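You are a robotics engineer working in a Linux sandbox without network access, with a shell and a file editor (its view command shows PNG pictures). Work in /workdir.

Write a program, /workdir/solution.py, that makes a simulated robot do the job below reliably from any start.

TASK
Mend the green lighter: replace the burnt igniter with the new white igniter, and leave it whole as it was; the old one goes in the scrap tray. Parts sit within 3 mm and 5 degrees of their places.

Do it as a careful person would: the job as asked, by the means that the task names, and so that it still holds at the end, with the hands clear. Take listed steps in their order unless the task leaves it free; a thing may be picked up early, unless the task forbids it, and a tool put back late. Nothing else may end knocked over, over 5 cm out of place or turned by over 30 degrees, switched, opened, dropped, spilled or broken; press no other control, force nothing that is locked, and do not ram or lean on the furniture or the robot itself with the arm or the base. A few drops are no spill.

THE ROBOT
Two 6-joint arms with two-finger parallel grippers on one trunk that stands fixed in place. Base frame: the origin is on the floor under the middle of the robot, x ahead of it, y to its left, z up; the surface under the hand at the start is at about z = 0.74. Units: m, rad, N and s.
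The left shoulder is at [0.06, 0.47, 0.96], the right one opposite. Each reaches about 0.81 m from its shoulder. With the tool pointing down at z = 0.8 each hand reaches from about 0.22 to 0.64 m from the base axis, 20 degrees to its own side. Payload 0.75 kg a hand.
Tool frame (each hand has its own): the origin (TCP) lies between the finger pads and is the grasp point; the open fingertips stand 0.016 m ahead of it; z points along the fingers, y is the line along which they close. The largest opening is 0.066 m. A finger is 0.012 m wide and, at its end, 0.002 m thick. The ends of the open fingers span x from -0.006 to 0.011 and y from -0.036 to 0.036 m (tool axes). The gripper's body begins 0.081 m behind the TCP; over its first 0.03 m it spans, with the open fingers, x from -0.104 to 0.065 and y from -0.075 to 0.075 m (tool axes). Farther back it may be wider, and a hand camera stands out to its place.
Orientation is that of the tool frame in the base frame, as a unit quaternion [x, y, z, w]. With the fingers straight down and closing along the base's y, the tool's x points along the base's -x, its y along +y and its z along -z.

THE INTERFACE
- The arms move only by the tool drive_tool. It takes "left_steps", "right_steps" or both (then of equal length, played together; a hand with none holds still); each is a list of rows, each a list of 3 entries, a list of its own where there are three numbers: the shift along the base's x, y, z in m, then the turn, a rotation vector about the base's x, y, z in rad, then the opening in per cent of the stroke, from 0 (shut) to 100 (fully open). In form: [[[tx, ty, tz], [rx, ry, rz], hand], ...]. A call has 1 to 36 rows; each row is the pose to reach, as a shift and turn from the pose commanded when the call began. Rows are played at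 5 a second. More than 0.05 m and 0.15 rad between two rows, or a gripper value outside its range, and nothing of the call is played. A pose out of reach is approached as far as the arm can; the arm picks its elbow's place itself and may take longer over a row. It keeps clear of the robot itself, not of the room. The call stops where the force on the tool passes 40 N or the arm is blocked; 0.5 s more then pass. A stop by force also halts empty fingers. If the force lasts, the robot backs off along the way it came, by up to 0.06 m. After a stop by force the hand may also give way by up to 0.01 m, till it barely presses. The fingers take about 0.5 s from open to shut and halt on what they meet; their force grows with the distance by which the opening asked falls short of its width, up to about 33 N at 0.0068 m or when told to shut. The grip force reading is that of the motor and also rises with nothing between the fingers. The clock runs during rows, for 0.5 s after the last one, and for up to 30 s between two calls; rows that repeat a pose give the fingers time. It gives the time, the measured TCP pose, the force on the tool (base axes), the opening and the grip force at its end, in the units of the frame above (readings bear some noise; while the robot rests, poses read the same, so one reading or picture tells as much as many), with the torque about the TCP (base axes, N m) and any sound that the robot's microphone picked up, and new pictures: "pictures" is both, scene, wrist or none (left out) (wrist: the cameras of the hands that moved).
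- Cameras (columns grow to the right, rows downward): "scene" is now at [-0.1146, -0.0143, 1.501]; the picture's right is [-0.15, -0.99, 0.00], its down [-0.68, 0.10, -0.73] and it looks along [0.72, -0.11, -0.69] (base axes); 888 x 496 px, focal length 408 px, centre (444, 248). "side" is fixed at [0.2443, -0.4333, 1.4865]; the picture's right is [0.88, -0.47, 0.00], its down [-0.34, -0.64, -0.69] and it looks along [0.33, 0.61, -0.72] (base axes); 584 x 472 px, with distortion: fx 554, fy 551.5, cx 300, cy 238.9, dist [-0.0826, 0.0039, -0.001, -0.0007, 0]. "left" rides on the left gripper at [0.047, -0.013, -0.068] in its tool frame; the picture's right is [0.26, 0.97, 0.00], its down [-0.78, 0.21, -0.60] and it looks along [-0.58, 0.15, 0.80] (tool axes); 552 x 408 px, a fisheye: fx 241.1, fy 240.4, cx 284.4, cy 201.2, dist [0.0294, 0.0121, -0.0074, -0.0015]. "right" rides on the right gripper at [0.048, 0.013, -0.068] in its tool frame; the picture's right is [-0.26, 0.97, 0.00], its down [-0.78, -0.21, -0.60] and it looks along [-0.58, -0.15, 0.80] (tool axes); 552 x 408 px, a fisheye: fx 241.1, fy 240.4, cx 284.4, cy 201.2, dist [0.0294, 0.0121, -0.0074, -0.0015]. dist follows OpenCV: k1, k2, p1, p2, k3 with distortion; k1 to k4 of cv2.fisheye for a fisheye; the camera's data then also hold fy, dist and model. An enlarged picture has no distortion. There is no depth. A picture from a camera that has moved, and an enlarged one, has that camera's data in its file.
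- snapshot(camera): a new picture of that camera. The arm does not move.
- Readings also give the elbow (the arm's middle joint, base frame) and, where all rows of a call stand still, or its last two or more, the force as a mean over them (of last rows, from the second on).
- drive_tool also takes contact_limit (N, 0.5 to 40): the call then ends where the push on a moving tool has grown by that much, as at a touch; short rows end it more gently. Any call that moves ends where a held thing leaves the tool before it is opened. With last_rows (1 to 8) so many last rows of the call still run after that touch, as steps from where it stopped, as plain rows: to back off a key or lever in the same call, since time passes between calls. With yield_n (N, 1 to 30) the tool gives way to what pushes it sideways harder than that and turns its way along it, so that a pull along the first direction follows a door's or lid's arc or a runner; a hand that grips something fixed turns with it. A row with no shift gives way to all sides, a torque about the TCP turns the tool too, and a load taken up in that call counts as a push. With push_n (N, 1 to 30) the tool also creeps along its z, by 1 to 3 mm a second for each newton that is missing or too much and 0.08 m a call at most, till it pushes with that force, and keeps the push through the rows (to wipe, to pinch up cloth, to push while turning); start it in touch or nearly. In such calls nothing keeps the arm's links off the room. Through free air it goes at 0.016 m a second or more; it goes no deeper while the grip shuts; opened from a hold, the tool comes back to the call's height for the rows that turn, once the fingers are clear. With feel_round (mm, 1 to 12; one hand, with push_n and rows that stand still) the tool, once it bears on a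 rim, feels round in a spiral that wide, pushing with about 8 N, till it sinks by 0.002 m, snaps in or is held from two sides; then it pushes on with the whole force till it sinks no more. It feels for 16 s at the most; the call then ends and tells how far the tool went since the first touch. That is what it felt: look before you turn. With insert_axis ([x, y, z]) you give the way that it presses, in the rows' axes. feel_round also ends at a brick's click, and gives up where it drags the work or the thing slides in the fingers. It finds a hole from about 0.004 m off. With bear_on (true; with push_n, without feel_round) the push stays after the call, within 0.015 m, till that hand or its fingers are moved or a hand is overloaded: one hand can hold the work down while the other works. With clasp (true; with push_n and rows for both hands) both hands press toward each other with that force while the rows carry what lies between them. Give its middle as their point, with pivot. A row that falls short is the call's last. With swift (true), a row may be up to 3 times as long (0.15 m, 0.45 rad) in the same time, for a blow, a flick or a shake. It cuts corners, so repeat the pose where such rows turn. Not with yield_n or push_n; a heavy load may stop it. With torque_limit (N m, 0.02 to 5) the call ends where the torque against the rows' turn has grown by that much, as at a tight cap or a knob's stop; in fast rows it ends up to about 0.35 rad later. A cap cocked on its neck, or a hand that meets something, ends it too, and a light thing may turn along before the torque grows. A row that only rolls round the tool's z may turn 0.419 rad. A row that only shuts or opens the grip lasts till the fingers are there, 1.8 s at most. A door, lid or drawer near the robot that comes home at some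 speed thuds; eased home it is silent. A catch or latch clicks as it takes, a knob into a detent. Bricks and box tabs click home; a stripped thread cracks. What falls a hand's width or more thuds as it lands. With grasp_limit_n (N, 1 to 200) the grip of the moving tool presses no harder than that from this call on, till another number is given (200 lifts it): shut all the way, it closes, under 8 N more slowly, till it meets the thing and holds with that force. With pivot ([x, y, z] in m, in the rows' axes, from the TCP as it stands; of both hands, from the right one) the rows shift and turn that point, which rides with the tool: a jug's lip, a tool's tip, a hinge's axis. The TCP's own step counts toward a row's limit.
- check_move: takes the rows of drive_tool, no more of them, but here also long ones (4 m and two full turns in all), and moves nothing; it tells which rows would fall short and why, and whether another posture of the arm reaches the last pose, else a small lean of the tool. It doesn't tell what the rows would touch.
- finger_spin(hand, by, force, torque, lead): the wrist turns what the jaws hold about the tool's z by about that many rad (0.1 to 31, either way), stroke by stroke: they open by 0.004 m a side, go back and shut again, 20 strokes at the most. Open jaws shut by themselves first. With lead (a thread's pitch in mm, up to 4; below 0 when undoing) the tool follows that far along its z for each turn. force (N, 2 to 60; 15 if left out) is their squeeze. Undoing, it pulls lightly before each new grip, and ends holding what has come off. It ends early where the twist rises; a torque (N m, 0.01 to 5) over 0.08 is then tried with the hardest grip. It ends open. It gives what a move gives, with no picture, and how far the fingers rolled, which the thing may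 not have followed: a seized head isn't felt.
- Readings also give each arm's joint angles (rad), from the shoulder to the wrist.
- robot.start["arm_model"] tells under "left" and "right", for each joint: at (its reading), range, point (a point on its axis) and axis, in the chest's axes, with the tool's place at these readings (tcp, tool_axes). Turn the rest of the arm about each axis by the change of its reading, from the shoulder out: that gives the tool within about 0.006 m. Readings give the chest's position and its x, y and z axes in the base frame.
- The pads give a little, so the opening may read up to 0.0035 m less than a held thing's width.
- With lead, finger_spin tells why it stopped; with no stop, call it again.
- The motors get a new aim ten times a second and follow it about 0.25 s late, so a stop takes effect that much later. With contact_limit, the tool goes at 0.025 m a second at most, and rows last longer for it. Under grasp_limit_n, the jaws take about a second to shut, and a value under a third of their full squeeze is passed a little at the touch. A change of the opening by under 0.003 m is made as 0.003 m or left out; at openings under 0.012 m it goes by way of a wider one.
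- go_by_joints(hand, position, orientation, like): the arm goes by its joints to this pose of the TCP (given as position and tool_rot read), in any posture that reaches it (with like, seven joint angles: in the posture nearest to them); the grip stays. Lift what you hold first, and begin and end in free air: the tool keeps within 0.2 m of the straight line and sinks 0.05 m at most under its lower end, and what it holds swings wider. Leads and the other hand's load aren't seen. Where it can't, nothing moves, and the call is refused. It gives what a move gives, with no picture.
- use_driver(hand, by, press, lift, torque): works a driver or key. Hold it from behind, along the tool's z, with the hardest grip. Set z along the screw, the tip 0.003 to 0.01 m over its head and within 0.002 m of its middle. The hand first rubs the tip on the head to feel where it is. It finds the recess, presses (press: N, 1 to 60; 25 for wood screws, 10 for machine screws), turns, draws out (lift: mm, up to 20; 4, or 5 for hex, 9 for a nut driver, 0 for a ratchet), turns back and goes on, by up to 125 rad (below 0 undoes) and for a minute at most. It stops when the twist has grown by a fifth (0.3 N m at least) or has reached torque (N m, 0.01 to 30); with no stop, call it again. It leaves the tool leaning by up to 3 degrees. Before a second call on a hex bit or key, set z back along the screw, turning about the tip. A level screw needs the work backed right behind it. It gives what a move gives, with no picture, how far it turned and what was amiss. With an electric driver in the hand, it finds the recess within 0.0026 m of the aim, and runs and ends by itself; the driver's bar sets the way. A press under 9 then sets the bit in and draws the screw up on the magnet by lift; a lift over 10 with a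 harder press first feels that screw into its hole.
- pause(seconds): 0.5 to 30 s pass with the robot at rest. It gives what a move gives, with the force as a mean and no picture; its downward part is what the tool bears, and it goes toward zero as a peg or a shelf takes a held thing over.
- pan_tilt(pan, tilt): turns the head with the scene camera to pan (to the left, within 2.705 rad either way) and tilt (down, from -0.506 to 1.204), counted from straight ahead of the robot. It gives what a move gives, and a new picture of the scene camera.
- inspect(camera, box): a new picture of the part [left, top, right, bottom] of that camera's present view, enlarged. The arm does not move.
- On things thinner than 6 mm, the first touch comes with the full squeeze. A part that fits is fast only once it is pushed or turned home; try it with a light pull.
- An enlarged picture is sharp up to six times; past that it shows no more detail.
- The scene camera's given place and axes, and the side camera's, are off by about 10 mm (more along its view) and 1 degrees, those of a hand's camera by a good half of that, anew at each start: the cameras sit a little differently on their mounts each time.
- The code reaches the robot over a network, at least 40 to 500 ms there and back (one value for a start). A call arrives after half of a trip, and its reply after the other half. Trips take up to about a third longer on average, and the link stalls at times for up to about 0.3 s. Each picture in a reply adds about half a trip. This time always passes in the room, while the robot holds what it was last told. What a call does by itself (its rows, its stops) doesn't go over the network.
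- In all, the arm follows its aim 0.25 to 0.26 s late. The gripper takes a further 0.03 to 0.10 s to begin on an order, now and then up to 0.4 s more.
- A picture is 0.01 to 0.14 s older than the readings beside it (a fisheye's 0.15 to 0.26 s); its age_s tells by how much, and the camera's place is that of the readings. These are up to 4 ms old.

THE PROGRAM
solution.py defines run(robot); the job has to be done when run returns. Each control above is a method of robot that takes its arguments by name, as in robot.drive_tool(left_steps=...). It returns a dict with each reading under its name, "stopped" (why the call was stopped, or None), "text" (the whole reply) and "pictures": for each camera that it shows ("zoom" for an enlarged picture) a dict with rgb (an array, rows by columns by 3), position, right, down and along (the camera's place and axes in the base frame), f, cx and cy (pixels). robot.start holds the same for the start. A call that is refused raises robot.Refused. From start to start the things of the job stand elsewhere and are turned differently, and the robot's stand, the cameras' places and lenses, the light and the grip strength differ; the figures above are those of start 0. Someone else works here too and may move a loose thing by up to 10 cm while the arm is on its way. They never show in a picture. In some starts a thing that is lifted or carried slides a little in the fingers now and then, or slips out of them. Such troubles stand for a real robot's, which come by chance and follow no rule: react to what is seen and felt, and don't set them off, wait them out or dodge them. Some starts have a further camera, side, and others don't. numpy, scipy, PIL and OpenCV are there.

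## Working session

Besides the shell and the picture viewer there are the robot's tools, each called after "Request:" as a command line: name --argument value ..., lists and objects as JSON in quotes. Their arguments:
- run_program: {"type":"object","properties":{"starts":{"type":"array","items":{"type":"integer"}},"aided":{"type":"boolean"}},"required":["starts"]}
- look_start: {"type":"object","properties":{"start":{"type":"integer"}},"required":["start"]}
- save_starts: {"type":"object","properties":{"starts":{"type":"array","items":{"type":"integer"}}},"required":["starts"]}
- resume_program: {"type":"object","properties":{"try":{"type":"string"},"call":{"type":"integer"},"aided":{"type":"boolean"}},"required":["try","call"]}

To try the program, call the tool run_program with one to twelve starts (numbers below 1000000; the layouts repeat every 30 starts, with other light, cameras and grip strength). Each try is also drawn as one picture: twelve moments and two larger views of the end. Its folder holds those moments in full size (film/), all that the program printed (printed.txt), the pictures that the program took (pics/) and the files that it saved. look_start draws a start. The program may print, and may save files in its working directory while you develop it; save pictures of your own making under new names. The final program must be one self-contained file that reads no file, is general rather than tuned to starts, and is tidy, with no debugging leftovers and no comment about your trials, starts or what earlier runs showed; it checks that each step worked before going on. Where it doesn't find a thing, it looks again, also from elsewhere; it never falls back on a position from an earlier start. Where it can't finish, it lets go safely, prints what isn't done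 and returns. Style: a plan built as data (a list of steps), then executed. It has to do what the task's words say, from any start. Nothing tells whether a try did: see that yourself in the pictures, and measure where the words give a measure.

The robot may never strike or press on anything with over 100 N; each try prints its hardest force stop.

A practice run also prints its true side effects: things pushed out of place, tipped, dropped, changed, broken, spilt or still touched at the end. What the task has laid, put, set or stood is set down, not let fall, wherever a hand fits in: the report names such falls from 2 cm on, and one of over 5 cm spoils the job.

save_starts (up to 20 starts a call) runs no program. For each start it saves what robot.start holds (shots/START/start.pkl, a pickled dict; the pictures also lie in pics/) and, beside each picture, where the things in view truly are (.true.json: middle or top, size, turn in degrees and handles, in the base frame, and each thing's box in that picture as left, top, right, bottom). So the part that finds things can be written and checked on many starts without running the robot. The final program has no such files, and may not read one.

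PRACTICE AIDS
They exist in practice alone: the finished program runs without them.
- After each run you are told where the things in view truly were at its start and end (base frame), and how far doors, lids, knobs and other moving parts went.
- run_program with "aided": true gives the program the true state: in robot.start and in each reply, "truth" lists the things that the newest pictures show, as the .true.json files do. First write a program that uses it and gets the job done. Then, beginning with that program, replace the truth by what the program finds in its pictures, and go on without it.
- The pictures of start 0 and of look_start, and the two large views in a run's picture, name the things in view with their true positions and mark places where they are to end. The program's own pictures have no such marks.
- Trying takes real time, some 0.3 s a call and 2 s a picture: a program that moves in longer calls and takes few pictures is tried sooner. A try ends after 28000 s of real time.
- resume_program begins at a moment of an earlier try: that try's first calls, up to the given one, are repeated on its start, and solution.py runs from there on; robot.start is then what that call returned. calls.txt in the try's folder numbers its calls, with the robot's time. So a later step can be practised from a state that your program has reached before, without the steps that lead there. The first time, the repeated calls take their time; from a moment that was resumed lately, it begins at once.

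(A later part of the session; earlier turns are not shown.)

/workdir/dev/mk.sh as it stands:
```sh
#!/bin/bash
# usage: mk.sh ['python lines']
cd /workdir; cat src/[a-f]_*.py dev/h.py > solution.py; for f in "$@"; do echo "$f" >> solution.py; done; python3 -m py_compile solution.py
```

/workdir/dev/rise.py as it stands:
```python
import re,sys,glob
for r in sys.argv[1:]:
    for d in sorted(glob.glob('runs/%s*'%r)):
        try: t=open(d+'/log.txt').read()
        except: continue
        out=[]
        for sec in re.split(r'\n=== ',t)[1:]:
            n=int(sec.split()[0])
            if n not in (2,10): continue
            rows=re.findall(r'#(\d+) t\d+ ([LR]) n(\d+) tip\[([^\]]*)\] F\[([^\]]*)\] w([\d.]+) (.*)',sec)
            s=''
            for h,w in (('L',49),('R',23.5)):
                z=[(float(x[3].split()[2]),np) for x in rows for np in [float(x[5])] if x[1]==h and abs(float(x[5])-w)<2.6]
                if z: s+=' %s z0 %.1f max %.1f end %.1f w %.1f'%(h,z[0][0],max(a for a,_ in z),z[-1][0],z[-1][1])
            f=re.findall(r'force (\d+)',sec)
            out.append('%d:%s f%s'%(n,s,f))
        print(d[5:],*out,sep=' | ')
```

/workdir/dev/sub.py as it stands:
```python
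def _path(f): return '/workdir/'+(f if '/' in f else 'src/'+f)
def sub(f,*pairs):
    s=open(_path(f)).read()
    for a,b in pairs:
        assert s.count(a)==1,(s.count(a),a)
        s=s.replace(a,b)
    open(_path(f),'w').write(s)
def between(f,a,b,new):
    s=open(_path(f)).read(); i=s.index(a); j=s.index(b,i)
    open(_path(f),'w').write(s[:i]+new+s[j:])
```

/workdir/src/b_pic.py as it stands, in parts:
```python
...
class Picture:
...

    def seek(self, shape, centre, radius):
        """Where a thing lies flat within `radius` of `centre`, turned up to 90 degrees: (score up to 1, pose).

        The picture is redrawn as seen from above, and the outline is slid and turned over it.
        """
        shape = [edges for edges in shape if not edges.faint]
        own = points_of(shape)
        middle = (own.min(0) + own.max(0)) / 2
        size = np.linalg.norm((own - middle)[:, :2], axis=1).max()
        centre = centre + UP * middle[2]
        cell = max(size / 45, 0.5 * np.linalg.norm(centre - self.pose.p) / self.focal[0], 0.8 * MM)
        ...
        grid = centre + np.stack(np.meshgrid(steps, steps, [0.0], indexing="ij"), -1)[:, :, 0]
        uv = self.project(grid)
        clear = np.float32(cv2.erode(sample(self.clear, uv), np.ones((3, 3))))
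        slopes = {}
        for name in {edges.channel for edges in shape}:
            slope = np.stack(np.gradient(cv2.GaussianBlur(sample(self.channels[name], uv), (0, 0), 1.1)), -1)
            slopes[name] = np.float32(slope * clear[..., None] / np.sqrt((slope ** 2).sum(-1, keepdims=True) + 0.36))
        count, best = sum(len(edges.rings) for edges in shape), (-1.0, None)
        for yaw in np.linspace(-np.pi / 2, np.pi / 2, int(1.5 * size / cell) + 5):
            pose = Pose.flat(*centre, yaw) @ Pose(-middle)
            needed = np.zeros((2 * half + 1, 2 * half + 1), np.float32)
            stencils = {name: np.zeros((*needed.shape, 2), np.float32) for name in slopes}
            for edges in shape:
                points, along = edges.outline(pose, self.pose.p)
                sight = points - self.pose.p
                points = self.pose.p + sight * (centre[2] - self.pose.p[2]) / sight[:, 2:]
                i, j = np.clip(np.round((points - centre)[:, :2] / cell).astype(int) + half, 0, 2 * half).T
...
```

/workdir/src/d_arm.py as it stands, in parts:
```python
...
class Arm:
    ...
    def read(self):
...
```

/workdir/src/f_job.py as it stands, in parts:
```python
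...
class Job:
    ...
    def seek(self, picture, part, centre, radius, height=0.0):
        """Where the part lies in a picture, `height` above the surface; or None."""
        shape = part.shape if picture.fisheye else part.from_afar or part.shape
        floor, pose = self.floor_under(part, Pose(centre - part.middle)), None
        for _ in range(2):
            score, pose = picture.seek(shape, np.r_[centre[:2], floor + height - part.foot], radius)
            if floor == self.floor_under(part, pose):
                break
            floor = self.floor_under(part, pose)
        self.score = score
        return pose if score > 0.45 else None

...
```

```bash
cd /workdir; awk '/=== 10 /{c++} c>=2' runs/067_start32/log.txt | cut -c1-190 | grep -v board | head -90
```

```text
=== 10 push the collar home (call 332)
  #333 t384 L n16 tip[332.3 336.8 909.0] F[9 -2 -2] w66.1  e[-13 -5 10 27 -7 -43] miss [2.3 -3.2 9.0 -0.9 -2.0 0.3] 
  #334 t385 R n5 tip[365.2 -19.2 849.8] F[-6 -9 1] w65.5  e[-7 26 -11 56 -12 -57] miss [-3.1 0.6 -3.2 0.2 1.0 1.1] 
    seek lighter 0.98 [364.0 -49.0 740.0][0.0 0.0 -3.8]
    fit[23] #335 R lighter r4 ok 1.00 n184 chi1 d[0.6 1.3 0.7 0.1 -0.1 0.7] tipd[0.3 -0.4 -0.8] [364.7 -48.3 740.0][0.0 -0.0 -3.2]
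  #336 t388 R n5 tip[357.8 -113.9 848.4] F[7 6 -3] w65.5  e[-15 -10 11 77 -18 -82] miss [3.0 2.1 5.4 0.1 -0.6 -0.2] 
    seek collar 0.85 [358.8 -79.4 740.0][0.0 0.0 90.0]
    fit[25] #337 R collar r4 NO 0.56 n48 chi0 d[-0.0 0.0 -0.0 0.0 -0.0 -0.0] tipd[0.0 0.0 0.0] 
    fit[26] #337 R collar r11 NO 0.56 n48 chi0 d[-0.0 0.0 -0.0 0.0 -0.0 -0.0] tipd[0.0 0.0 0.0] 
    fit[27] #337 R collar r24 NO 0.56 n48 chi0 d[-0.0 0.0 -0.0 0.0 -0.0 -0.0] tipd[0.0 0.0 0.0] 
  #338 t390 R n4 tip[336.1 -138.2 914.9] F[7 7 -2] w65.5  e[-14 -14 19 60 -16 -61] miss [1.3 2.7 1.9 0.6 -0.1 0.4] 
    seek collar 0.92 [357.2 -80.2 740.0][0.0 0.0 -2.6]
    fit[29] #339 R collar r4 ok 0.92 n60 chi0 d[-0.1 0.1 0.2 0.0 0.0 -0.4] tipd[-0.0 -0.1 -0.2] [357.2 -80.2 740.0][0.0 0.0 -3.0]
  #340 t393 R n8 tip[330.1 -296.6 908.8] F[8 4 -3] w65.5  e[-16 13 15 49 -17 -68] miss [0.1 3.4 8.8 1.1 -1.1 -0.4] 
  #341 t396 L n13 tip[365.7 55.9 836.3] F[-8 9 -1] w66.1  e[-5 8 -11 31 -8 -32] miss [-2.5 4.9 -16.7 1.6 1.1 -0.3] 
    seek lighter 0.99 [363.9 -50.0 740.0][0.0 0.0 -3.8]
    fit[31] #342 L lighter r4 ok 1.00 n172 chi0 d[0.5 0.9 0.3 -0.0 0.0 0.5] tipd[0.0 -0.1 -0.3] [364.4 -49.1 740.0][0.0 -0.0 -3.3]
  #343 t398 L n4 tip[367.5 3.5 794.7] F[-8 10 2] w66.1  e[-5 2 -5 40 -18 -41] miss [0.7 0.6 -2.3 0.4 0.0 -0.1] 
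    fit[32] #344 L lighter r4 ok 0.99 n183 chi0 d[0.2 -0.4 0.1 0.0 0.0 -0.1] tipd[-0.1 0.2 -0.1] [364.5 -49.3 740.0][0.0 -0.0 -3.4]
  #345 t399 L n2 tip[367.9 2.2 773.4] F[3 -2 4] w66.1  e[-5 1 16 44 -22 -43] miss [1.0 -0.4 0.4 0.1 -0.1 -0.1] 
    fit[34] #346 L lighter r4 ok 0.99 n183 chi0 d[-0.3 0.0 -0.2 0.0 0.1 -0.0] tipd[-0.0 -0.1 0.2] [364.2 -49.4 740.0][0.0 0.0 -3.4]
  #347 t400 L n2 tip[367.4 3.0 760.7] F[3 -3 3] w66.1  e[-5 3 13 46 -22 -44] miss [0.5 0.4 0.7 0.1 -0.1 -0.1] 
  #348 t402 L n2 tip[366.9 2.9 750.9] F[3 -3 3] w66.1  e[-5 3 11 45 -20 -41] miss [0.0 0.4 -0.2 0.0 -0.1 -0.1] 
  #349 t403 L n2 tip[366.8 2.9 747.1] F[-6 7 4] w66.1  e[-5 4 -5 46 -21 -49] miss [-0.0 0.4 0.1 0.1 0.1 0.3] 
    fit[36] #350 L lighter r4 ok 0.99 n163 chi0 d[0.2 -0.0 -0.0 -0.0 -0.0 0.1] tipd[-0.0 -0.0 0.0] [364.6 -49.4 740.0][0.0 0.0 -3.3]
  #351 t405 L n5 tip[367.1 2.3 747.3] F[-6 7 3] w49.3  e[-5 3 -3 46 -19 -49]
  #352 t407 R n11 tip[350.8 -95.1 786.1] F[-4 -6 4] w65.5  e[-13 30 -17 83 -8 -88] miss [-4.9 -11.1 -18.9 -2.7 0.6 -0.0] 
    fit[38] #353 R lighter r4 ok 0.98 n50 chi0 d[1.0 0.3 0.3 0.0 -0.1 -0.0] tipd[-0.6 -0.2 -0.3] [364.9 -49.4 740.0][0.0 0.0 -3.4]
  #354 t409 R n2 tip[357.8 -78.8 797.5] F[-3 -4 2] w40.6  e[-12 25 -10 82 -6 -88] miss [0.7 1.4 -0.5 0.2 0.0 0.1] 
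    fit[40] #355 R collar r4 ok 0.91 n67 chi1 d[-1.6 -0.7 0.0 -0.0 0.1 0.2] tipd[0.1 0.3 -0.0] [355.7 -80.7 740.0][-0.0 0.0 -2.8]
  #356 t410 R n2 tip[355.8 -83.3 771.6] F[2 0 5] w40.6  e[-11 29 -9 89 0 -91] miss [0.2 -2.6 -2.4 -0.3 -0.2 -0.2] 
    fit[42] #357 R collar r4 ok 0.86 n74 chi1 d[-0.2 -0.8 -0.5 -0.0 -0.0 0.4] tipd[-0.0 0.1 0.5] [355.4 -81.3 740.0][-0.0 0.0 -2.4]
  #358 t411 R n2 tip[356.0 -82.0 760.5] F[-4 -5 4] w40.6  e[-11 29 -17 97 -1 -104] miss [0.7 -0.7 -0.5 -0.2 -0.1 -0.4] 
  #359 t412 R n2 tip[356.4 -81.0 753.9] F[-2 -2 4] w40.6  e[-11 34 -16 98 0 -110] miss [1.1 0.3 1.9 0.1 -0.2 -0.4] 
  #360 t413 R n2 tip[356.3 -81.2 748.6] F[-1 -2 4] w40.6  e[-15 33 -17 88 2 -96] miss [1.0 0.1 0.7 0.2 -0.2 -0.1] 
    fit[44] #361 R collar r4 ok 0.72 n62 chi1 d[0.1 -0.4 -0.5 -0.0 0.0 -0.1] tipd[-0.0 0.1 0.5] [355.4 -81.6 740.0][-0.0 0.0 -2.5]
  #362 t415 R n5 tip[356.2 -81.1 748.5] F[-2 -3 5] w24.1  e[-15 31 -16 87 3 -96]
    fit[46] #363 L lighter(held) r4 ok 1.00 n150 chi1 d[0.4 -1.7 -0.1 0.0 -0.0 -0.4] tipd[0.0 0.0 0.0] [365.0 -50.8 740.0][0.0 -0.0 -3.8]
  #364 t416 L n2 tip[368.1 1.0 747.3] F[2 3 8] w49.3  e[4 8 2 48 -16 -51]
  #365 t417 R n2 tip[356.2 -81.1 748.1] F[-2 -7 5] w24.1  e[-7 33 -12 107 3 -117]
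  #366 t418 L n2 tip[368.0 0.9 747.3] F[-2 10 6] w49.0  e[9 4 -3 46 -15 -51]
  #367 t420 R n2 tip[356.2 -81.1 748.1] F[-4 -9 5] w23.8  e[-4 25 -16 111 2 -119]
  #368 t420 L n2 tip[367.8 0.6 747.3] F[-3 12 5] w49.0  e[12 -3 -7 50 -15 -51]
  #369 t422 R n2 tip[356.1 -81.0 748.3] F[-3 -10 2] w23.8  e[1 17 -16 109 0 -116]
  #370 t423 L n2 tip[367.9 0.6 747.3] F[4 6 2] w49.0  e[17 -11 -8 50 -15 -51]
  #371 t424 R n2 tip[356.0 -81.0 748.4] F[1 -9 1] w23.8  e[5 9 -17 109 -1 -112]
  #372 t425 L n2 tip[367.8 0.8 747.4] F[-2 16 -1] w49.0  e[20 -18 -8 58 -17 -60]
  #373 t426 R n2 tip[355.4 -80.9 748.6] F[3 -10 -1] w23.8  e[8 2 -17 114 -6 -114]
  #374 t427 L n2 tip[367.3 1.0 747.5] F[4 10 -1] w49.0  e[23 -25 -7 65 -21 -60]
  #375 t428 R n2 tip[354.7 -81.0 748.6] F[1 -10 -2] w23.8  e[11 -5 -19 114 -8 -118]
  #376 t429 L n2 tip[366.9 0.3 747.6] F[6 10 -3] w49.0  e[26 -32 -9 67 -18 -62]
  #377 t430 R n2 tip[354.5 -81.1 748.8] F[-1 -13 -4] w23.8  e[14 -13 -20 120 -10 -125]
  #378 t431 L n2 tip[366.4 0.6 747.8] F[4 15 -5] w49.0  e[31 -38 -10 67 -22 -63]
  #379 t432 R n2 tip[354.1 -80.6 749.3] F[2 -13 -3] w23.8 heard: snap e[17 -15 -22 119 -10 -117]
  #380 t433 L n2 tip[367.7 1.3 748.1] F[-2 4 2] w49.0  e[-9 -17 6 58 -22 -50]
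    fit[48] #381 L lighter(held) r4 ok 0.98 n146 chi7 d[-0.1 -0.6 0.4 -0.4 0.1 -0.1] tipd[0.0 0.0 0.0] [364.0 -51.3 740.9][-0.1 -0.2 -4.5]
  #382 t434 R n2 tip[356.3 -79.1 750.6] F[1 3 -2] w23.8  e[-12 11 -11 106 -1 -117]
  #383 t436 R n5 tip[356.5 -78.1 750.9] F[4 4 -2] w40.9  e[-12 10 -11 93 2 -103]
  #384 t437 R n2 tip[356.1 -78.2 763.4] F[0 0 -6] w40.9  e[-12 -11 -7 100 -8 -107] miss [-0.4 -0.1 0.4 -0.3 0.3 0.1] touch
  #385 t438 R n3 tip[355.0 -77.5 792.9] F[1 2 -7] w40.9  e[-12 -12 -5 83 -5 -88] miss [-1.5 0.5 -0.1 -0.0 0.3 0.4] 
  #386 t439 L n2 tip[368.2 1.0 748.7] F[-1 0 -2] w49.0  e[-7 -18 4 52 -21 -51]
  #387 t441 L n5 tip[368.3 -0.5 749.5] F[3 -4 -1] w66.1  e[-8 -18 4 44 -17 -42]
  #388 t442 L n2 tip[368.4 0.2 762.1] F[1 -1 -6] w66.1  e[-7 -38 4 48 -18 -48] miss [0.0 0.7 0.7 0.2 0.1 0.2] touch
  #389 t443 L n3 tip[369.3 -2.0 794.2] F[-2 2 -6] w66.1  e[-7 -42 5 40 -18 -43] miss [1.0 -1.6 1.2 -0.2 0.2 0.2] 
   TRUTH red trigg [374 -25 753] y-92 t0 | green cas [373 5 760] y-94 t0 | nose coll [361 -80 753] y176 t90 | burnt ign [490 -129 761] y-89 t0 | scrap tra [485 -135 762] y-90 t0 | green lig 
   force 18
```

```bash
cd /workdir; python3 - <<'E'
exec(open('dev/sub.py').read())
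sub('b_pic.py',
('''    def seek(self, shape, centre, radius):
        """Where a thing lies flat within `radius` of `centre`, turned up to 90 degrees: (score up to 1, pose).
''','''    def seek(self, shape, centre, radius, turn):
        """Where a thing lies flat within `radius` of `centre`, turned by up to `turn`: (score up to 1, pose).
'''),
('''np.linspace(-np.pi / 2, np.pi / 2, int(1.5 * size / cell) + 5):''','''np.linspace(-turn, turn, int(turn * size / cell) + 4):'''))
sub('f_job.py',
('''        for _ in range(2):
            score, pose = picture.seek(shape, np.r_[centre[:2], floor + height - part.foot], radius)
''','''        turn = np.radians(40 if part is self.collar else 90)
        for _ in range(2):
            score, pose = picture.seek(shape, np.r_[centre[:2], floor + height - part.foot], radius, turn)
'''))
E
bash dev/mk.sh && echo ok; cp -r src old/src_068
```

```text
ok
```

Request:
run_program --starts '[34,35,36,37,38,39]' --aided true

```text
start 34: the program ran to its end; ended at 456 s after 427 calls; force stops 0; side effects: none; picture: runs/068_start34/film.png
truly, at the start (base frame, m): white igniter middle [0.485, 0.285, 0.757], turned -90.0 degrees; red trigger middle [0.574, 0.172, 0.764], turned -90.0 degrees; green case cover middle [0.572, 0.202, 0.771], turned -90.0 degrees; nose collar middle [0.565, 0.116, 0.764], turned 88.0 degrees; scrap tray top [0.485, -0.135, 0.755], turned -90.0 degrees; scrap tray middle [0.485, -0.135, 0.762], turned -90.0 degrees; gas lighter board middle [0.555, 0.12, 0.745], turned -90.0 degrees; green lighter middle [0.572, 0.146, 0.76], turned -90.0 degrees
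truly, at the end (base frame, m): white igniter middle [0.579, 0.21, 0.766], turned -90.0 degrees; red trigger middle [0.575, 0.172, 0.764], turned -90.0 degrees; green case cover middle [0.573, 0.202, 0.771], turned -90.0 degrees; nose collar middle [0.566, 0.116, 0.764], turned 179.0 degrees; burnt igniter middle [0.485, -0.135, 0.761], turned -91.0 degrees; scrap tray top [0.485, -0.135, 0.755], turned -90.0 degrees; scrap tray middle [0.485, -0.135, 0.762], turned -90.0 degrees; green lighter middle [0.573, 0.146, 0.76], turned -90.0 degrees; gas lighter board middle [0.555, 0.12, 0.745], turned -90.0 degrees
MENDED
0@0 1@12 2@36 f22 3@103 f12 4@152 5@163 6@188 7@215 8@250 9@283 f12 10@326 f24 11@401 12@426 cpu 20

start 35: the program ran to its end; ended at 430 s after 402 calls; force stops 0; side effects: none; picture: runs/068_start35/film.png
truly, at the start (base frame, m): white igniter middle [0.485, 0.284, 0.757], turned -90.0 degrees; red trigger middle [0.575, 0.171, 0.764], turned -90.0 degrees; green case cover middle [0.572, 0.202, 0.771], turned -90.0 degrees; nose collar middle [0.565, 0.116, 0.764], turned 88.0 degrees; scrap tray top [0.485, -0.135, 0.755], turned -90.0 degrees; scrap tray middle [0.485, -0.135, 0.762], turned -90.0 degrees; gas lighter board middle [0.555, 0.12, 0.745], turned -90.0 degrees; green lighter middle [0.572, 0.146, 0.76], turned -90.0 degrees
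truly, at the end (base frame, m): white igniter middle [0.58, 0.211, 0.766], turned -90.0 degrees; red trigger middle [0.577, 0.173, 0.764], turned -90.0 degrees; green case cover middle [0.574, 0.203, 0.771], turned -90.0 degrees; nose collar middle [0.567, 0.117, 0.764], turned 180.0 degrees; burnt igniter middle [0.491, -0.132, 0.761], turned -91.0 degrees; scrap tray top [0.485, -0.135, 0.755], turned -90.0 degrees; scrap tray middle [0.485, -0.135, 0.762], turned -90.0 degrees; green lighter middle [0.574, 0.147, 0.76], turned -90.0 degrees; gas lighter board middle [0.555, 0.12, 0.745], turned -90.0 degrees
MENDED
0@0 1@12 2@37 f18 3@88 f6 4@123 5@134 6@159 7@186 8@217 9@248 f8 10@309 f20 11@372 12@401 cpu 19

start 36: the program ran to its end; ended at 448 s after 423 calls; force stops 0; side effects: none; picture: runs/068_start36/film.png
truly, at the start (base frame, m): white igniter middle [0.485, 0.284, 0.757], turned -90.0 degrees; green case cover middle [0.572, 0.202, 0.771], turned -90.0 degrees; nose collar middle [0.565, 0.116, 0.764], turned 88.0 degrees; scrap tray top [0.485, -0.135, 0.755], turned -90.0 degrees; scrap tray middle [0.485, -0.135, 0.762], turned -90.0 degrees; gas lighter board middle [0.555, 0.12, 0.745], turned -90.0 degrees; green lighter middle [0.572, 0.146, 0.76], turned -90.0 degrees
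truly, at the end (base frame, m): white igniter middle [0.578, 0.209, 0.766], turned -90.0 degrees; red trigger middle [0.574, 0.171, 0.764], turned -90.0 degrees; green case cover middle [0.571, 0.201, 0.771], turned -90.0 degrees; nose collar middle [0.564, 0.115, 0.764], turned 179.0 degrees; burnt igniter middle [0.484, -0.132, 0.761], turned -91.0 degrees; scrap tray top [0.485, -0.135, 0.755], turned -90.0 degrees; scrap tray middle [0.485, -0.135, 0.762], turned -90.0 degrees; green lighter middle [0.571, 0.145, 0.76], turned -90.0 degrees; gas lighter board middle [0.555, 0.12, 0.745], turned -90.0 degrees
MENDED
0@0 1@12 2@40 f16 3@97 f6 4@136 5@146 6@175 7@206 8@237 9@293 f12 10@342 f12 11@397 12@422 cpu 20

start 37: the program ran to its end; ended at 492 s after 437 calls; force stops 0; side effects: none; picture: runs/068_start37/film.png
truly, at the start (base frame, m): white igniter middle [0.485, 0.284, 0.757], turned -90.0 degrees; red trigger middle [0.575, 0.171, 0.764], turned -90.0 degrees; green case cover middle [0.572, 0.202, 0.771], turned -90.0 degrees; nose collar middle [0.565, 0.116, 0.764], turned 88.0 degrees; scrap tray top [0.485, -0.135, 0.755], turned -90.0 degrees; scrap tray middle [0.485, -0.135, 0.762], turned -90.0 degrees; gas lighter board middle [0.555, 0.12, 0.745], turned -90.0 degrees; green lighter middle [0.572, 0.146, 0.76], turned -90.0 degrees
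truly, at the end (base frame, m): white igniter middle [0.579, 0.209, 0.766], turned -91.0 degrees; red trigger middle [0.575, 0.172, 0.764], turned -90.0 degrees; green case cover middle [0.573, 0.202, 0.771], turned -91.0 degrees; nose collar middle [0.565, 0.116, 0.764], turned 179.0 degrees; burnt igniter middle [0.492, -0.13, 0.761], turned -90.0 degrees; scrap tray top [0.485, -0.135, 0.755], turned -90.0 degrees; scrap tray middle [0.485, -0.135, 0.762], turned -90.0 degrees; green lighter middle [0.572, 0.146, 0.76], turned -91.0 degrees; gas lighter board middle [0.555, 0.12, 0.745], turned -90.0 degrees
MENDED
0@0 1@12 2@40 f14 3@99 f6 4@138 5@149 6@175 7@202 8@249 9@278 f8 10@339 f20 11@406 12@436 cpu 21

start 38: the program ran to its end; ended at 419 s after 287 calls; force stops 0; side effects: gl shell was pushed out of place; picture: runs/068_start38/film.png
truly, at the start (base frame, m): white igniter middle [0.485, 0.284, 0.757], turned -90.0 degrees; red trigger middle [0.575, 0.171, 0.764], turned -90.0 degrees; green case cover middle [0.572, 0.202, 0.771], turned -90.0 degrees; nose collar middle [0.565, 0.116, 0.764], turned 88.0 degrees; scrap tray top [0.485, -0.135, 0.755], turned -90.0 degrees; scrap tray middle [0.485, -0.135, 0.762], turned -90.0 degrees; gas lighter board middle [0.555, 0.12, 0.745], turned -90.0 degrees; green lighter middle [0.572, 0.146, 0.76], turned -90.0 degrees
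truly, at the end (base frame, m): gas tank middle [0.363, 0.063, 0.752], turned -92.0 degrees; white igniter middle [0.373, 0.019, 0.755], turned -93.0 degrees; red trigger middle [0.29, -0.072, 0.747], turned -70.0 degrees; green case cover middle [0.373, 0.203, 0.746], turned -90.0 degrees; nose collar middle [0.351, -0.163, 0.752], turned -3.0 degrees; burnt igniter middle [0.484, -0.133, 0.761], turned -90.0 degrees; scrap tray top [0.485, -0.135, 0.755], turned -90.0 degrees; scrap tray middle [0.485, -0.135, 0.762], turned -90.0 degrees; green lighter middle [0.363, -0.045, 0.749], turned -93.0 degrees; gas lighter board middle [0.555, 0.12, 0.745], turned -90.0 degrees
TROUBLE 8 call 224 the trigger isn't where it should be
TROUBLE 8 call 245 a move was stopped: stopped in row 11 (right hand): the held thing left the tool; the commanded pose is now the measured one
TROUBLE 8 call 252 the trigger isn't where it should be
TROUBLE 8 call 260 the trigger isn't where it should be
TROUBLE 8 call 268 the trigger isn't where it should be
TROUBLE 8 call 286 the trigger can't be made out
NOT DONE 8
0@0 1@12 2@37 f14 3@84 f10 4@119 5@129 6@159 7@186 8@217 cpu 33

start 39: the program ran to its end; ended at 432 s after 380 calls; force stops 0; side effects: none; picture: runs/068_start39/film.png
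truly, at the start (base frame, m): white igniter middle [0.485, 0.285, 0.757], turned -90.0 degrees; red trigger middle [0.574, 0.172, 0.764], turned -90.0 degrees; green case cover middle [0.572, 0.202, 0.771], turned -90.0 degrees; nose collar middle [0.565, 0.116, 0.764], turned 88.0 degrees; scrap tray top [0.485, -0.135, 0.755], turned -90.0 degrees; scrap tray middle [0.485, -0.135, 0.762], turned -90.0 degrees; gas lighter board middle [0.555, 0.12, 0.745], turned -90.0 degrees; green lighter middle [0.572, 0.146, 0.76], turned -90.0 degrees
truly, at the end (base frame, m): white igniter middle [0.58, 0.21, 0.766], turned -90.0 degrees; red trigger middle [0.577, 0.172, 0.764], turned -90.0 degrees; green case cover middle [0.574, 0.202, 0.771], turned -90.0 degrees; nose collar middle [0.567, 0.115, 0.764], turned 180.0 degrees; burnt igniter middle [0.491, -0.132, 0.761], turned -89.0 degrees; scrap tray top [0.485, -0.135, 0.755], turned -90.0 degrees; scrap tray middle [0.485, -0.135, 0.762], turned -90.0 degrees; green lighter middle [0.574, 0.146, 0.76], turned -90.0 degrees; gas lighter board middle [0.555, 0.12, 0.745], turned -90.0 degrees
MENDED
0@0 1@12 2@36 f20 3@89 f6 4@122 5@133 6@158 7@185 8@220 9@249 f6 10@291 f20 11@354 12@379 cpu 19
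```

```bash
cd /workdir; awk '/=== 8 /{c++} c>=1' runs/068_start38/log.txt | cut -c1-330 | grep -v ' board r' | head -120; python3 dev/rise.py 068
```

```text
=== 8 fit the trigger (call 217)
  #218 t311 L n15 tip[333.1 336.9 910.1] F[8 -3 -3] w21.8  e[-13 -8 13 28 -11 -37] miss [3.1 -3.1 10.1 -0.7 -2.1 -0.1] 
  #219 t312 R n5 tip[364.5 -265.2 836.5] F[-7 -4 2] w66.0  e[-13 37 -14 42 -2 -58] miss [-7.1 -1.9 -8.5 -0.8 0.7 -0.1] 
    seek trigger 0.92 [368.2 -252.0 734.0][0.0 0.0 0.0]
    fit[112] #220 R trigger r4 ok 0.99 n151 chi3 d[0.1 -0.4 2.3 0.0 0.1 -0.2] tipd[0.3 0.6 -2.2] [368.8 -251.9 734.0][0.0 0.0 -0.2]
  #221 t315 R n4 tip[372.6 -224.5 798.3] F[-6 -4 3] w41.0  e[-5 31 -10 55 -8 -60] miss [1.2 -3.6 -2.3 -0.5 0.2 0.2] 
    fit[113] #222 R trigger r4 ok 1.00 n152 chi0 d[0.1 0.5 -0.1 0.0 -0.0 0.2] tipd[-0.0 -0.1 0.1] [368.8 -251.5 734.0][0.0 -0.0 -0.1]
  #223 t317 R n2 tip[372.5 -223.7 776.9] F[2 -1 4] w41.0  e[-6 38 -5 58 5 -65] miss [1.0 -1.5 0.3 -0.2 -0.5 -0.4] 
    fit[115] #224 R trigger r4 NO 0.00 n0 chi0 d[0.0 0.0 0.0 -0.0 0.0 -0.0] tipd[0.0 0.0 0.0] 
    fit[116] #224 R trigger r11 NO 0.00 n0 chi0 d[0.0 0.0 0.0 -0.0 0.0 -0.0] tipd[0.0 0.0 0.0] 
    fit[117] #224 R trigger r24 NO 0.00 n0 chi0 d[0.0 0.0 0.0 -0.0 0.0 -0.0] tipd[0.0 0.0 0.0] 
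   TRUTH white ign [373 19 755] y-93 t0 | red trigg [280 -263 747] y-87 t0 | green cas [373 203 746] y-90 t0 | nose coll [351 -163 752] y-3 t90 | scrap tra [485 -135 762] y-90 t0 | green lig [363 -45 749] y-93 t0 | gas tank [363 63 752] y-92 t0 | burnt ign [484 -133 761] y-90 t0 |
!!! TROUBLE the trigger isn't where it should be
  #225 t320 R n5 tip[371.9 -224.3 776.2] F[0 -1 3] w53.0  e[-6 37 -6 61 6 -69]
  #226 t321 R n2 tip[373.3 -222.9 790.6] F[0 -1 -7] w53.0  e[-7 -2 -11 54 2 -63] miss [1.3 1.4 2.4 0.2 -0.3 -0.1] touch
  #227 t322 R n2 tip[372.6 -223.2 799.5] F[-1 -1 -6] w53.0  e[-13 1 -9 55 -1 -63] miss [0.7 1.1 3.3 0.2 -0.2 0.0] 
=== 8 fit the trigger (call 227)
  #228 t324 R n4 tip[372.8 -259.0 847.7] F[8 3 -4] w66.0  e[-15 -1 3 37 0 -56] miss [1.4 3.9 2.7 0.8 -0.2 -0.2] 
    seek trigger 0.44 None
  #230 t327 R n5 tip[354.2 -284.5 917.2] F[1 2 -6] w66.0  e[-14 -10 5 27 -7 -37] miss [2.9 3.3 2.1 0.6 -0.2 0.9] 
    seek trigger 0.87 [279.1 -287.6 734.0][0.0 0.0 3.2]
    fit[120] #231 R trigger r4 ok 1.00 n152 chi0 d[-0.1 -0.1 0.4 0.0 0.1 -0.4] tipd[-0.1 0.1 -0.4] [279.1 -287.7 734.0][0.0 0.0 2.8]
  #232 t330 R n7 tip[276.4 -259.7 801.5] F[2 0 5] w41.0  e[-20 51 2 77 0 -106] miss [-3.6 -3.2 1.0 -1.2 -0.1 -0.6] 
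    fit[121] #233 R trigger r4 ok 1.00 n152 chi1 d[-1.2 -1.1 -0.1 -0.1 -0.0 0.1] tipd[0.6 0.4 0.1] [278.4 -288.3 734.0][0.0 0.0 2.9]
  #234 t332 R n3 tip[279.0 -259.4 775.4] F[2 1 3] w41.0  e[-25 52 -3 80 8 -111] miss [-0.4 -2.2 -1.1 -0.4 -0.1 -0.3] 
    fit[123] #235 R trigger r4 ok 1.00 n152 chi0 d[0.0 -0.2 -0.2 0.0 -0.0 -0.1] tipd[-0.0 0.1 0.2] [278.4 -288.5 734.0][0.0 -0.0 2.8]
  #236 t334 R n2 tip[279.6 -259.0 762.7] F[-5 -2 4] w41.0  e[-22 50 -13 88 7 -115] miss [0.2 -1.6 -0.9 -0.2 0.1 0.0] 
  #237 t335 R n2 tip[281.2 -258.4 753.2] F[-3 -3 4] w41.0  e[-16 45 -12 74 13 -96] miss [1.8 -1.0 -1.3 -0.0 -0.3 -0.1] 
  #238 t336 R n2 tip[280.6 -257.2 750.8] F[-3 -3 4] w41.0  e[-19 49 -11 75 20 -101] miss [1.2 0.2 0.3 -0.1 -0.3 -0.1] 
    fit[125] #239 R trigger r4 ok 1.00 n152 chi0 d[-0.1 -0.0 -0.4 -0.1 -0.0 -0.1] tipd[0.1 0.2 0.5] [278.4 -288.4 734.0][0.0 -0.0 2.7]
  #240 t339 R n5 tip[280.1 -256.6 751.0] F[-4 -1 4] w29.8  e[-18 46 -10 72 15 -99]
    fit[127] #241 R trigger(held) r4 ok 1.00 n118 chi1 d[0.9 0.4 -0.1 -0.2 0.1 0.2] tipd[0.0 0.0 0.0] [279.2 -288.0 734.0][-0.2 0.1 2.9]
  #242 t341 R n2 tip[283.5 -255.3 758.2] F[4 2 -6] w29.8  e[-18 16 -9 66 17 -91] miss [3.4 1.3 3.3 0.3 -0.8 -0.2] touch
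  #243 t342 R n2 tip[283.0 -256.5 766.2] F[7 4 -7] w29.8  e[-18 19 -2 76 18 -102] miss [2.9 0.1 3.2 0.1 -0.7 -0.3] touch
  #244 t344 R n3 tip[282.3 -254.4 800.4] F[-1 0 -7] w29.6  e[-18 16 -7 73 6 -95] miss [2.1 2.2 4.4 0.5 -0.5 0.3] 
  #245 t347 R n12 tip[356.8 -32.8 821.2] F[2 1 1] w0.0 stopped in row 11 (right hand): the held thing left the tool; the commanded pose is now the measured one
   TRUTH white ign [373 19 755] y-93 t0 | red trigg [290 -72 747] y-70 t180 | green cas [373 203 746] y-90 t0 | nose coll [351 -163 752] y-3 t90 | scrap tra [485 -135 762] y-90 t0 | green lig [363 -45 749] y-93 t0 | gas tank [363 63 752] y-92 t0 | burnt ign [484 -133 761] y-90 t0 |
!!! TROUBLE a move was stopped: stopped in row 11 (right hand): the held thing left the tool; the commanded pose is now the measured one
  #246 t349 R n5 tip[356.9 -33.1 821.0] F[1 0 0] w12.0  e[0 0 0 3 0 -1]
  #247 t351 R n2 tip[348.4 -26.7 826.4] F[-4 -5 -2] w12.0  e[0 -5 -8 0 3 -7] miss [-8.5 6.4 -6.5 1.7 1.6 2.5] touch
  #248 t352 R n2 tip[346.4 -27.9 827.4] F[-2 -1 -6] w12.0  e[0 -18 -10 -3 3 -2] miss [-10.5 5.2 -13.5 1.2 2.3 2.8] 
=== 8 fit the trigger (call 248)
  #249 t354 R n4 tip[364.4 -79.6 844.2] F[8 7 -4] w66.0  e[-3 -23 9 -3 -7 -1] miss [8.0 -5.5 -0.8 -0.1 0.2 -0.8] 
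    seek trigger 0.63 [291.4 -99.3 734.0][0.0 0.0 16.1]
    fit[130] #250 R trigger r4 NO 0.62 n57 chi2 d[-0.0 0.0 0.0 -0.0 -0.0 0.0] tipd[0.0 0.0 0.0] 
    fit[131] #250 R trigger r11 ok 0.62 n56 chi1 d[3.0 2.1 -0.2 0.6 0.9 4.3] tipd[-0.1 -0.1 -0.0] [294.2 -97.4 733.8][0.7 0.8 20.4]
  #251 t356 R n5 tip[285.9 -69.8 800.2] F[1 0 3] w41.0  e[7 23 2 -3 -7 -4] miss [-0.1 -2.2 -0.5 -0.1 0.4 -0.5] 
    fit[132] #252 R trigger r4 NO 0.45 n68 chi0 d[-0.0 -0.0 0.0 -0.0 -0.0 0.0] tipd[0.0 0.0 0.0] 
    fit[133] #252 R trigger r11 NO 0.45 n68 chi0 d[-0.0 -0.0 0.0 -0.0 -0.0 0.0] tipd[0.0 0.0 0.0] 
    fit[134] #252 R trigger r24 NO 0.45 n68 chi0 d[-0.0 -0.0 0.0 -0.0 -0.0 0.0] tipd[0.0 0.0 0.0] 
   TRUTH white ign [373 19 755] y-93 t0 | red trigg [290 -72 747] y-70 t180 | green cas [373 203 746] y-90 t0 | nose coll [351 -163 752] y-3 t90 | scrap tra [485 -135 762] y-90 t0 | green lig [363 -45 749] y-93 t0 | gas tank [363 63 752] y-92 t0 | burnt ign [484 -133 761] y-90 t0 |
!!! TROUBLE the trigger isn't where it should be
=== 8 fit the trigger (call 252)
  #253 t359 R n5 tip[290.4 -105.8 850.9] F[6 8 -3] w66.0  e[0 -13 11 1 -12 1] miss [2.3 2.2 5.8 0.4 -0.7 0.4] 
    seek trigger 0.49 [283.6 -99.4 734.0][0.0 0.0 -6.4]
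    fit[136] #254 R trigger r4 NO 0.28 n43 chi0 d[-0.0 -0.0 0.0 0.0 0.0 -0.0] tipd[0.0 0.0 0.0] 
    fit[137] #254 R trigger r11 NO 0.32 n48 chi0 d[-0.0 -0.0 0.0 0.0 0.0 -0.0] tipd[0.0 0.0 0.0] 
    fit[138] #254 R trigger r24 NO 0.32 n49 chi0 d[-0.0 -0.0 0.0 0.0 0.0 -0.0] tipd[0.0 0.0 0.0] 
    seek trigger 0.72 [350.6 -37.3 745.0][0.0 0.0 -3.2]
    fit[139] #254 R trigger r4 NO 0.50 n59 chi0 d[-0.0 -0.0 -0.0 -0.0 0.0 -0.0] tipd[0.0 0.0 0.0] 
    fit[140] #254 R trigger r11 NO 0.49 n59 chi0 d[-0.0 -0.0 -0.0 -0.0 0.0 -0.0] tipd[0.0 0.0 0.0] 
    fit[141] #254 R trigger r24 NO 0.49 n59 chi0 d[-0.0 -0.0 -0.0 -0.0 0.0 -0.0] tipd[0.0 0.0 0.0] 
  #255 t362 R n4 tip[269.2 -133.3 916.6] F[6 8 -3] w66.0  e[0 -6 6 7 1 -8] miss [1.4 -0.6 1.6 0.2 -0.5 -0.5] 
    seek trigger 0.54 [286.2 -98.7 734.0][0.0 0.0 -3.2]
    fit[143] #256 R trigger r4 NO 0.40 n61 chi1 d[0.0 0.0 0.0 -0.0 0.0 -0.0] tipd[0.0 0.0 0.0] 
    fit[144] #256 R trigger r11 NO 0.40 n61 chi0 d[0.0 0.0 0.0 -0.0 0.0 -0.0] tipd[0.0 0.0 0.0] 
    fit[145] #256 R trigger r24 NO 0.39 n59 chi0 d[0.0 0.0 0.0 -0.0 0.0 -0.0] tipd[0.0 0.0 0.0] 
    seek trigger 0.64 [351.2 -26.4 745.0][0.0 0.0 -6.4]
    fit[146] #256 R trigger r4 NO 0.60 n61 chi1 d[0.0 0.0 0.0 0.0 -0.0 -0.0] tipd[0.0 0.0 0.0] 
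    fit[147] #256 R trigger r11 NO 0.43 n63 chi2 d[0.0 0.0 0.0 0.0 -0.0 -0.0] tipd[0.0 0.0 0.0] 
    fit[148] #256 R trigger r24 NO 0.46 n70 chi1 d[0.0 0.0 0.0 0.0 -0.0 -0.0] tipd[0.0 0.0 0.0] 
  #257 t366 R n5 tip[216.2 -71.2 910.4] F[-3 -8 0] w66.0  e[3 16 4 5 -14 -2] miss [-1.5 1.5 -4.6 -0.8 0.5 0.6] 
    seek trigger 0.45 [290.3 -92.5 734.0][0.0 0.0 9.6]
    fit[150] #258 R trigger r4 NO 0.49 n50 chi3 d[0.0 0.0 0.0 0.0 0.0 -0.0] tipd[0.0 0.0 0.0] 
    fit[151] #258 R trigger r11 ok 0.69 n57 chi2 d[4.5 -3.8 1.5 2.1 0.7 10.0] tipd[-0.4 0.5 0.2] [294.5 -95.6 735.8][2.2 0.6 19.6]
  #259 t369 R n7 tip[284.3 -67.8 803.1] F[-8 -6 2] w41.0  e[-1 23 -15 -14 1 10] miss [-2.4 -1.6 -0.4 0.5 0.2 -0.4] 
    fit[152] #260 R trigger r4 NO 0.44 n67 chi0 d[0.0 -0.0 0.0 0.0 0.0 0.0] tipd[0.0 0.0 0.0] 
    fit[153] #260 R trigger r11 NO 0.44 n67 chi0 d[0.0 -0.0 0.0 0.0 0.0 0.0] tipd[0.0 0.0 0.0] 
    fit[154] #260 R trigger r24 NO 0.44 n67 chi0 d[0.0 -0.0 0.0 0.0 0.0 0.0] tipd[0.0 0.0 0.0] 
   TRUTH white ign [373 19 755] y-93 t0 | red trigg [290 -72 747] y-70 t180 | green cas [373 203 746] y-90 t0 | nose coll [351 -163 752] y-3 t90 | scrap tra [485 -135 762] y-90 t0 | green lig [363 -45 749] y-93 t0 | gas tank [363 63 752] y-92 t0 | burnt ign [484 -133 761] y-90 t0 |
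!!! TROUBLE the trigger isn't where it should be
=== 8 fit the trigger (call 260)
  #261 t371 R n5 tip[290.5 -104.2 850.9] F[7 7 -3] w66.0  e[1 -15 10 -1 -9 -4] miss [1.8 2.5 3.2 -0.0 -0.4 -0.0] 
    seek trigger 0.50 [283.4 -98.2 734.0][0.0 0.0 -6.4]
    fit[156] #262 R trigger r4 NO 0.32 n49 chi1 d[0.0 0.0 0.0 -0.0 0.0 -0.0] tipd[0.0 0.0 0.0] 
    fit[157] #262 R trigger r11 NO 0.32 n48 chi1 d[0.0 0.0 0.0 -0.0 0.0 -0.0] tipd[0.0 0.0 0.0] 
    fit[158] #262 R trigger r24 NO 0.30 n46 chi0 d[0.0 0.0 0.0 -0.0 0.0 -0.0] tipd[0.0 0.0 0.0] 
    seek trigger 0.70 [351.0 -37.0 745.0][0.0 0.0 0.0]
    fit[159] #262 R trigger r4 NO 0.57 n59 chi0 d[0.0 0.0 0.0 0.0 0.0 0.0] tipd[0.0 0.0 0.0] 
    fit[160] #262 R trigger r11 NO 0.58 n60 chi0 d[0.0 0.0 0.0 0.0 0.0 0.0] tipd[0.0 0.0 0.0] 
    fit[161] #262 R trigger r24 NO 0.57 n59 chi0 d[0.0 0.0 0.0 0.0 0.0 0.0] tipd[0.0 0.0 0.0] 
  #263 t375 R n4 tip[270.1 -129.8 918.8] F[6 7 -2] w66.0  e[-5 -9 15 6 -5 -7] miss [1.7 1.1 3.8 0.2 -0.6 0.1] 
    seek trigger 0.54 [286.0 -99.3 734.0][0.0 0.0 -3.2]
    fit[163] #264 R trigger r4 NO 0.42 n64 chi0 d[-0.0 0.0 0.0 0.0 -0.0 0.0] tipd[0.0 0.0 0.0] 
    fit[164] #264 R trigger r11 NO 0.42 n64 chi0 d[-0.0 0.0 0.0 0.0 -0.0 0.0] tipd[0.0 0.0 0.0] 
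    fit[165] #264 R trigger r24 NO 0.42 n64 chi0 d[-0.0 0.0 0.0 0.0 -0.0 0.0] tipd[0.0 0.0 0.0] 
    seek trigger 0.62 [351.2 -21.9 745.0][0.0 0.0 -9.6]
    fit[166] #264 R trigger r4 NO 0.50 n65 chi0 d[-0.0 -0.0 0.0 -0.0 0.0 -0.0] tipd[0.0 0.0 0.0] 
    fit[167] #264 R trigger r11 NO 0.45 n69 chi4 d[-0.0 -0.0 0.0 -0.0 0.0 -0.0] tipd[0.0 0.0 0.0] 
    fit[168] #264 R trigger r24 NO 0.45 n68 chi2 d[-0.0 -0.0 0.0 -0.0 0.0 -0.0] tipd[0.0 0.0 0.0] 
  #265 t378 R n5 tip[219.5 -73.0 911.1] F[-4 -8 0] w66.0  e[7 20 0 4 -14 -3] miss [1.1 -2.1 -3.9 -0.6 0.4 -0.1] 
    seek trigger 0.47 [290.1 -93.1 734.0][0.0 0.0 9.6]
    fit[170] #266 R trigger r4 NO 0.49 n60 chi3 d[-0.0 0.0 0.0 0.0 -0.0 0.0] tipd[0.0 0.0 0.0] 
    fit[171] #266 R trigger r11 NO 0.59 n60 chi2 d[-0.0 0.0 0.0 0.0 -0.0 0.0] tipd[0.0 0.0 0.0] 
    fit[172] #266 R trigger r24 ok 0.60 n60 chi1 d[5.5 -2.6 1.1 2.0 -0.5 10.2] tipd[-0.1 0.2 0.0] [295.5 -95.5 735.1][2.0 -0.7 19.9]
  #267 t382 R n7 tip[282.8 -67.3 801.8] F[-6 -6 2] w41.0  e[-5 27 -18 -5 2 -6] miss [-4.4 -1.2 -0.9 0.1 0.3 -0.4] 
    fit[173] #268 R trigger r4 NO 0.45 n68 chi0 d[0.0 0.0 -0.0 -0.0 -0.0 -0.0] tipd[0.0 0.0 0.0] 
    fit[174] #268 R trigger r11 NO 0.44 n67 chi0 d[0.0 0.0 -0.0 -0.0 -0.0 -0.0] tipd[0.0 0.0 0.0] 
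    fit[175] #268 R trigger r24 NO 0.44 n67 chi0 d[0.0 0.0 -0.0 -0.0 -0.0 -0.0] tipd[0.0 0.0 0.0] 
   TRUTH white ign [373 19 755] y-93 t0 | red trigg [290 -72 747] y-70 t180 | green cas [373 203 746] y-90 t0 | nose coll [351 -163 752] y-3 t90 | scrap tra [485 -135 762] y-90 t0 | green lig [363 -45 749] y-93 t0 | gas tank [363 63 752] y-92 t0 | burnt ign [484 -133 761] y-90 t0 |
!!! TROUBLE the trigger isn't where it should be
=== 8 fit the trigger (call 268)
  #269 t384 R n5 tip[292.2 -105.6 848.3] F[6 8 -3] w66.0  e[-1 -12 8 -3 -11 2] miss [3.2 1.0 1.4 -0.0 -0.2 0.3] 
    seek trigger 0.50 [292.1 -98.3 734.0][0.0 0.0 16.1]
    fit[177] #270 R trigger r4 NO 0.42 n64 chi1 d[0.0 -0.0 0.0 0.0 0.0 -0.0] tipd[0.0 0.0 0.0] 
    fit[178] #270 R trigger r11 NO 0.43 n65 chi0 d[0.0 -0.0 0.0 0.0 0.0 -0.0] tipd[0.0 0.0 0.0] 
    fit[179] #270 R trigger r24 NO 0.43 n65 chi0 d[0.0 -0.0 0.0 0.0 0.0 -0.0] tipd[0.0 0.0 0.0] 
    seek trigger 0.68 [351.4 -37.8 745.0][0.0 0.0 0.0]
    fit[180] #270 R trigger r4 NO 0.56 n57 chi0 d[0.0 -0.0 0.0 0.0 0.0 0.0] tipd[0.0 0.0 0.0] 
    fit[181] #270 R trigger r11 NO 0.55 n56 chi0 d[0.0 -0.0 0.0 0.0 0.0 0.0] tipd[0.0 0.0 0.0] 
068_start34 | 2: L z0 746.8 max 748.0 end 748.0 w 48.3 R z0 747.7 max 753.2 end 753.2 w 23.4 f['22'] | 10: L z0 745.6 max 747.8 end 747.1 w 48.6 R z0 747.2 max 750.8 end 750.8 w 23.4 f['24']
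068_start35 | 2: L z0 746.1 max 746.1 end 745.9 w 48.4 R z0 747.7 max 750.9 end 750.9 w 23.5 f['18'] | 10: L z0 746.4 max 748.2 end 747.9 w 48.7 R z0 747.9 max 752.3 end 752.3 w 23.5 f['20']
068_start36 | 2: L z0 747.8 max 748.0 end 748.0 w 48.6 R z0 747.1 max 751.1 end 751.1 w 23.6 f['16'] | 10: L z0 747.7 max 748.7 end 748.7 w 49.0 R z0 747.5 max 748.4 end 748.4 w 23.6 f['12']
068_start37 | 2: L z0 746.1 max 746.7 end 746.7 w 48.4 R z0 747.2 max 751.3 end 748.8 w 23.4 f['14'] | 10: L z0 747.1 max 747.6 end 747.5 w 48.8 R z0 746.9 max 749.6 end 749.6 w 23.8 f['20']
068_start38 | 2: L z0 748.0 max 749.0 end 749.0 w 48.5 R z0 747.8 max 750.1 end 749.4 w 23.5 f['14']
068_start39 | 2: L z0 747.0 max 750.0 end 750.0 w 48.4 R z0 746.8 max 756.1 end 756.1 w 23.4 f['20'] | 10: L z0 746.4 max 747.6 end 747.6 w 48.8 R z0 748.0 max 751.1 end 751.1 w 23.4 f['20']
```

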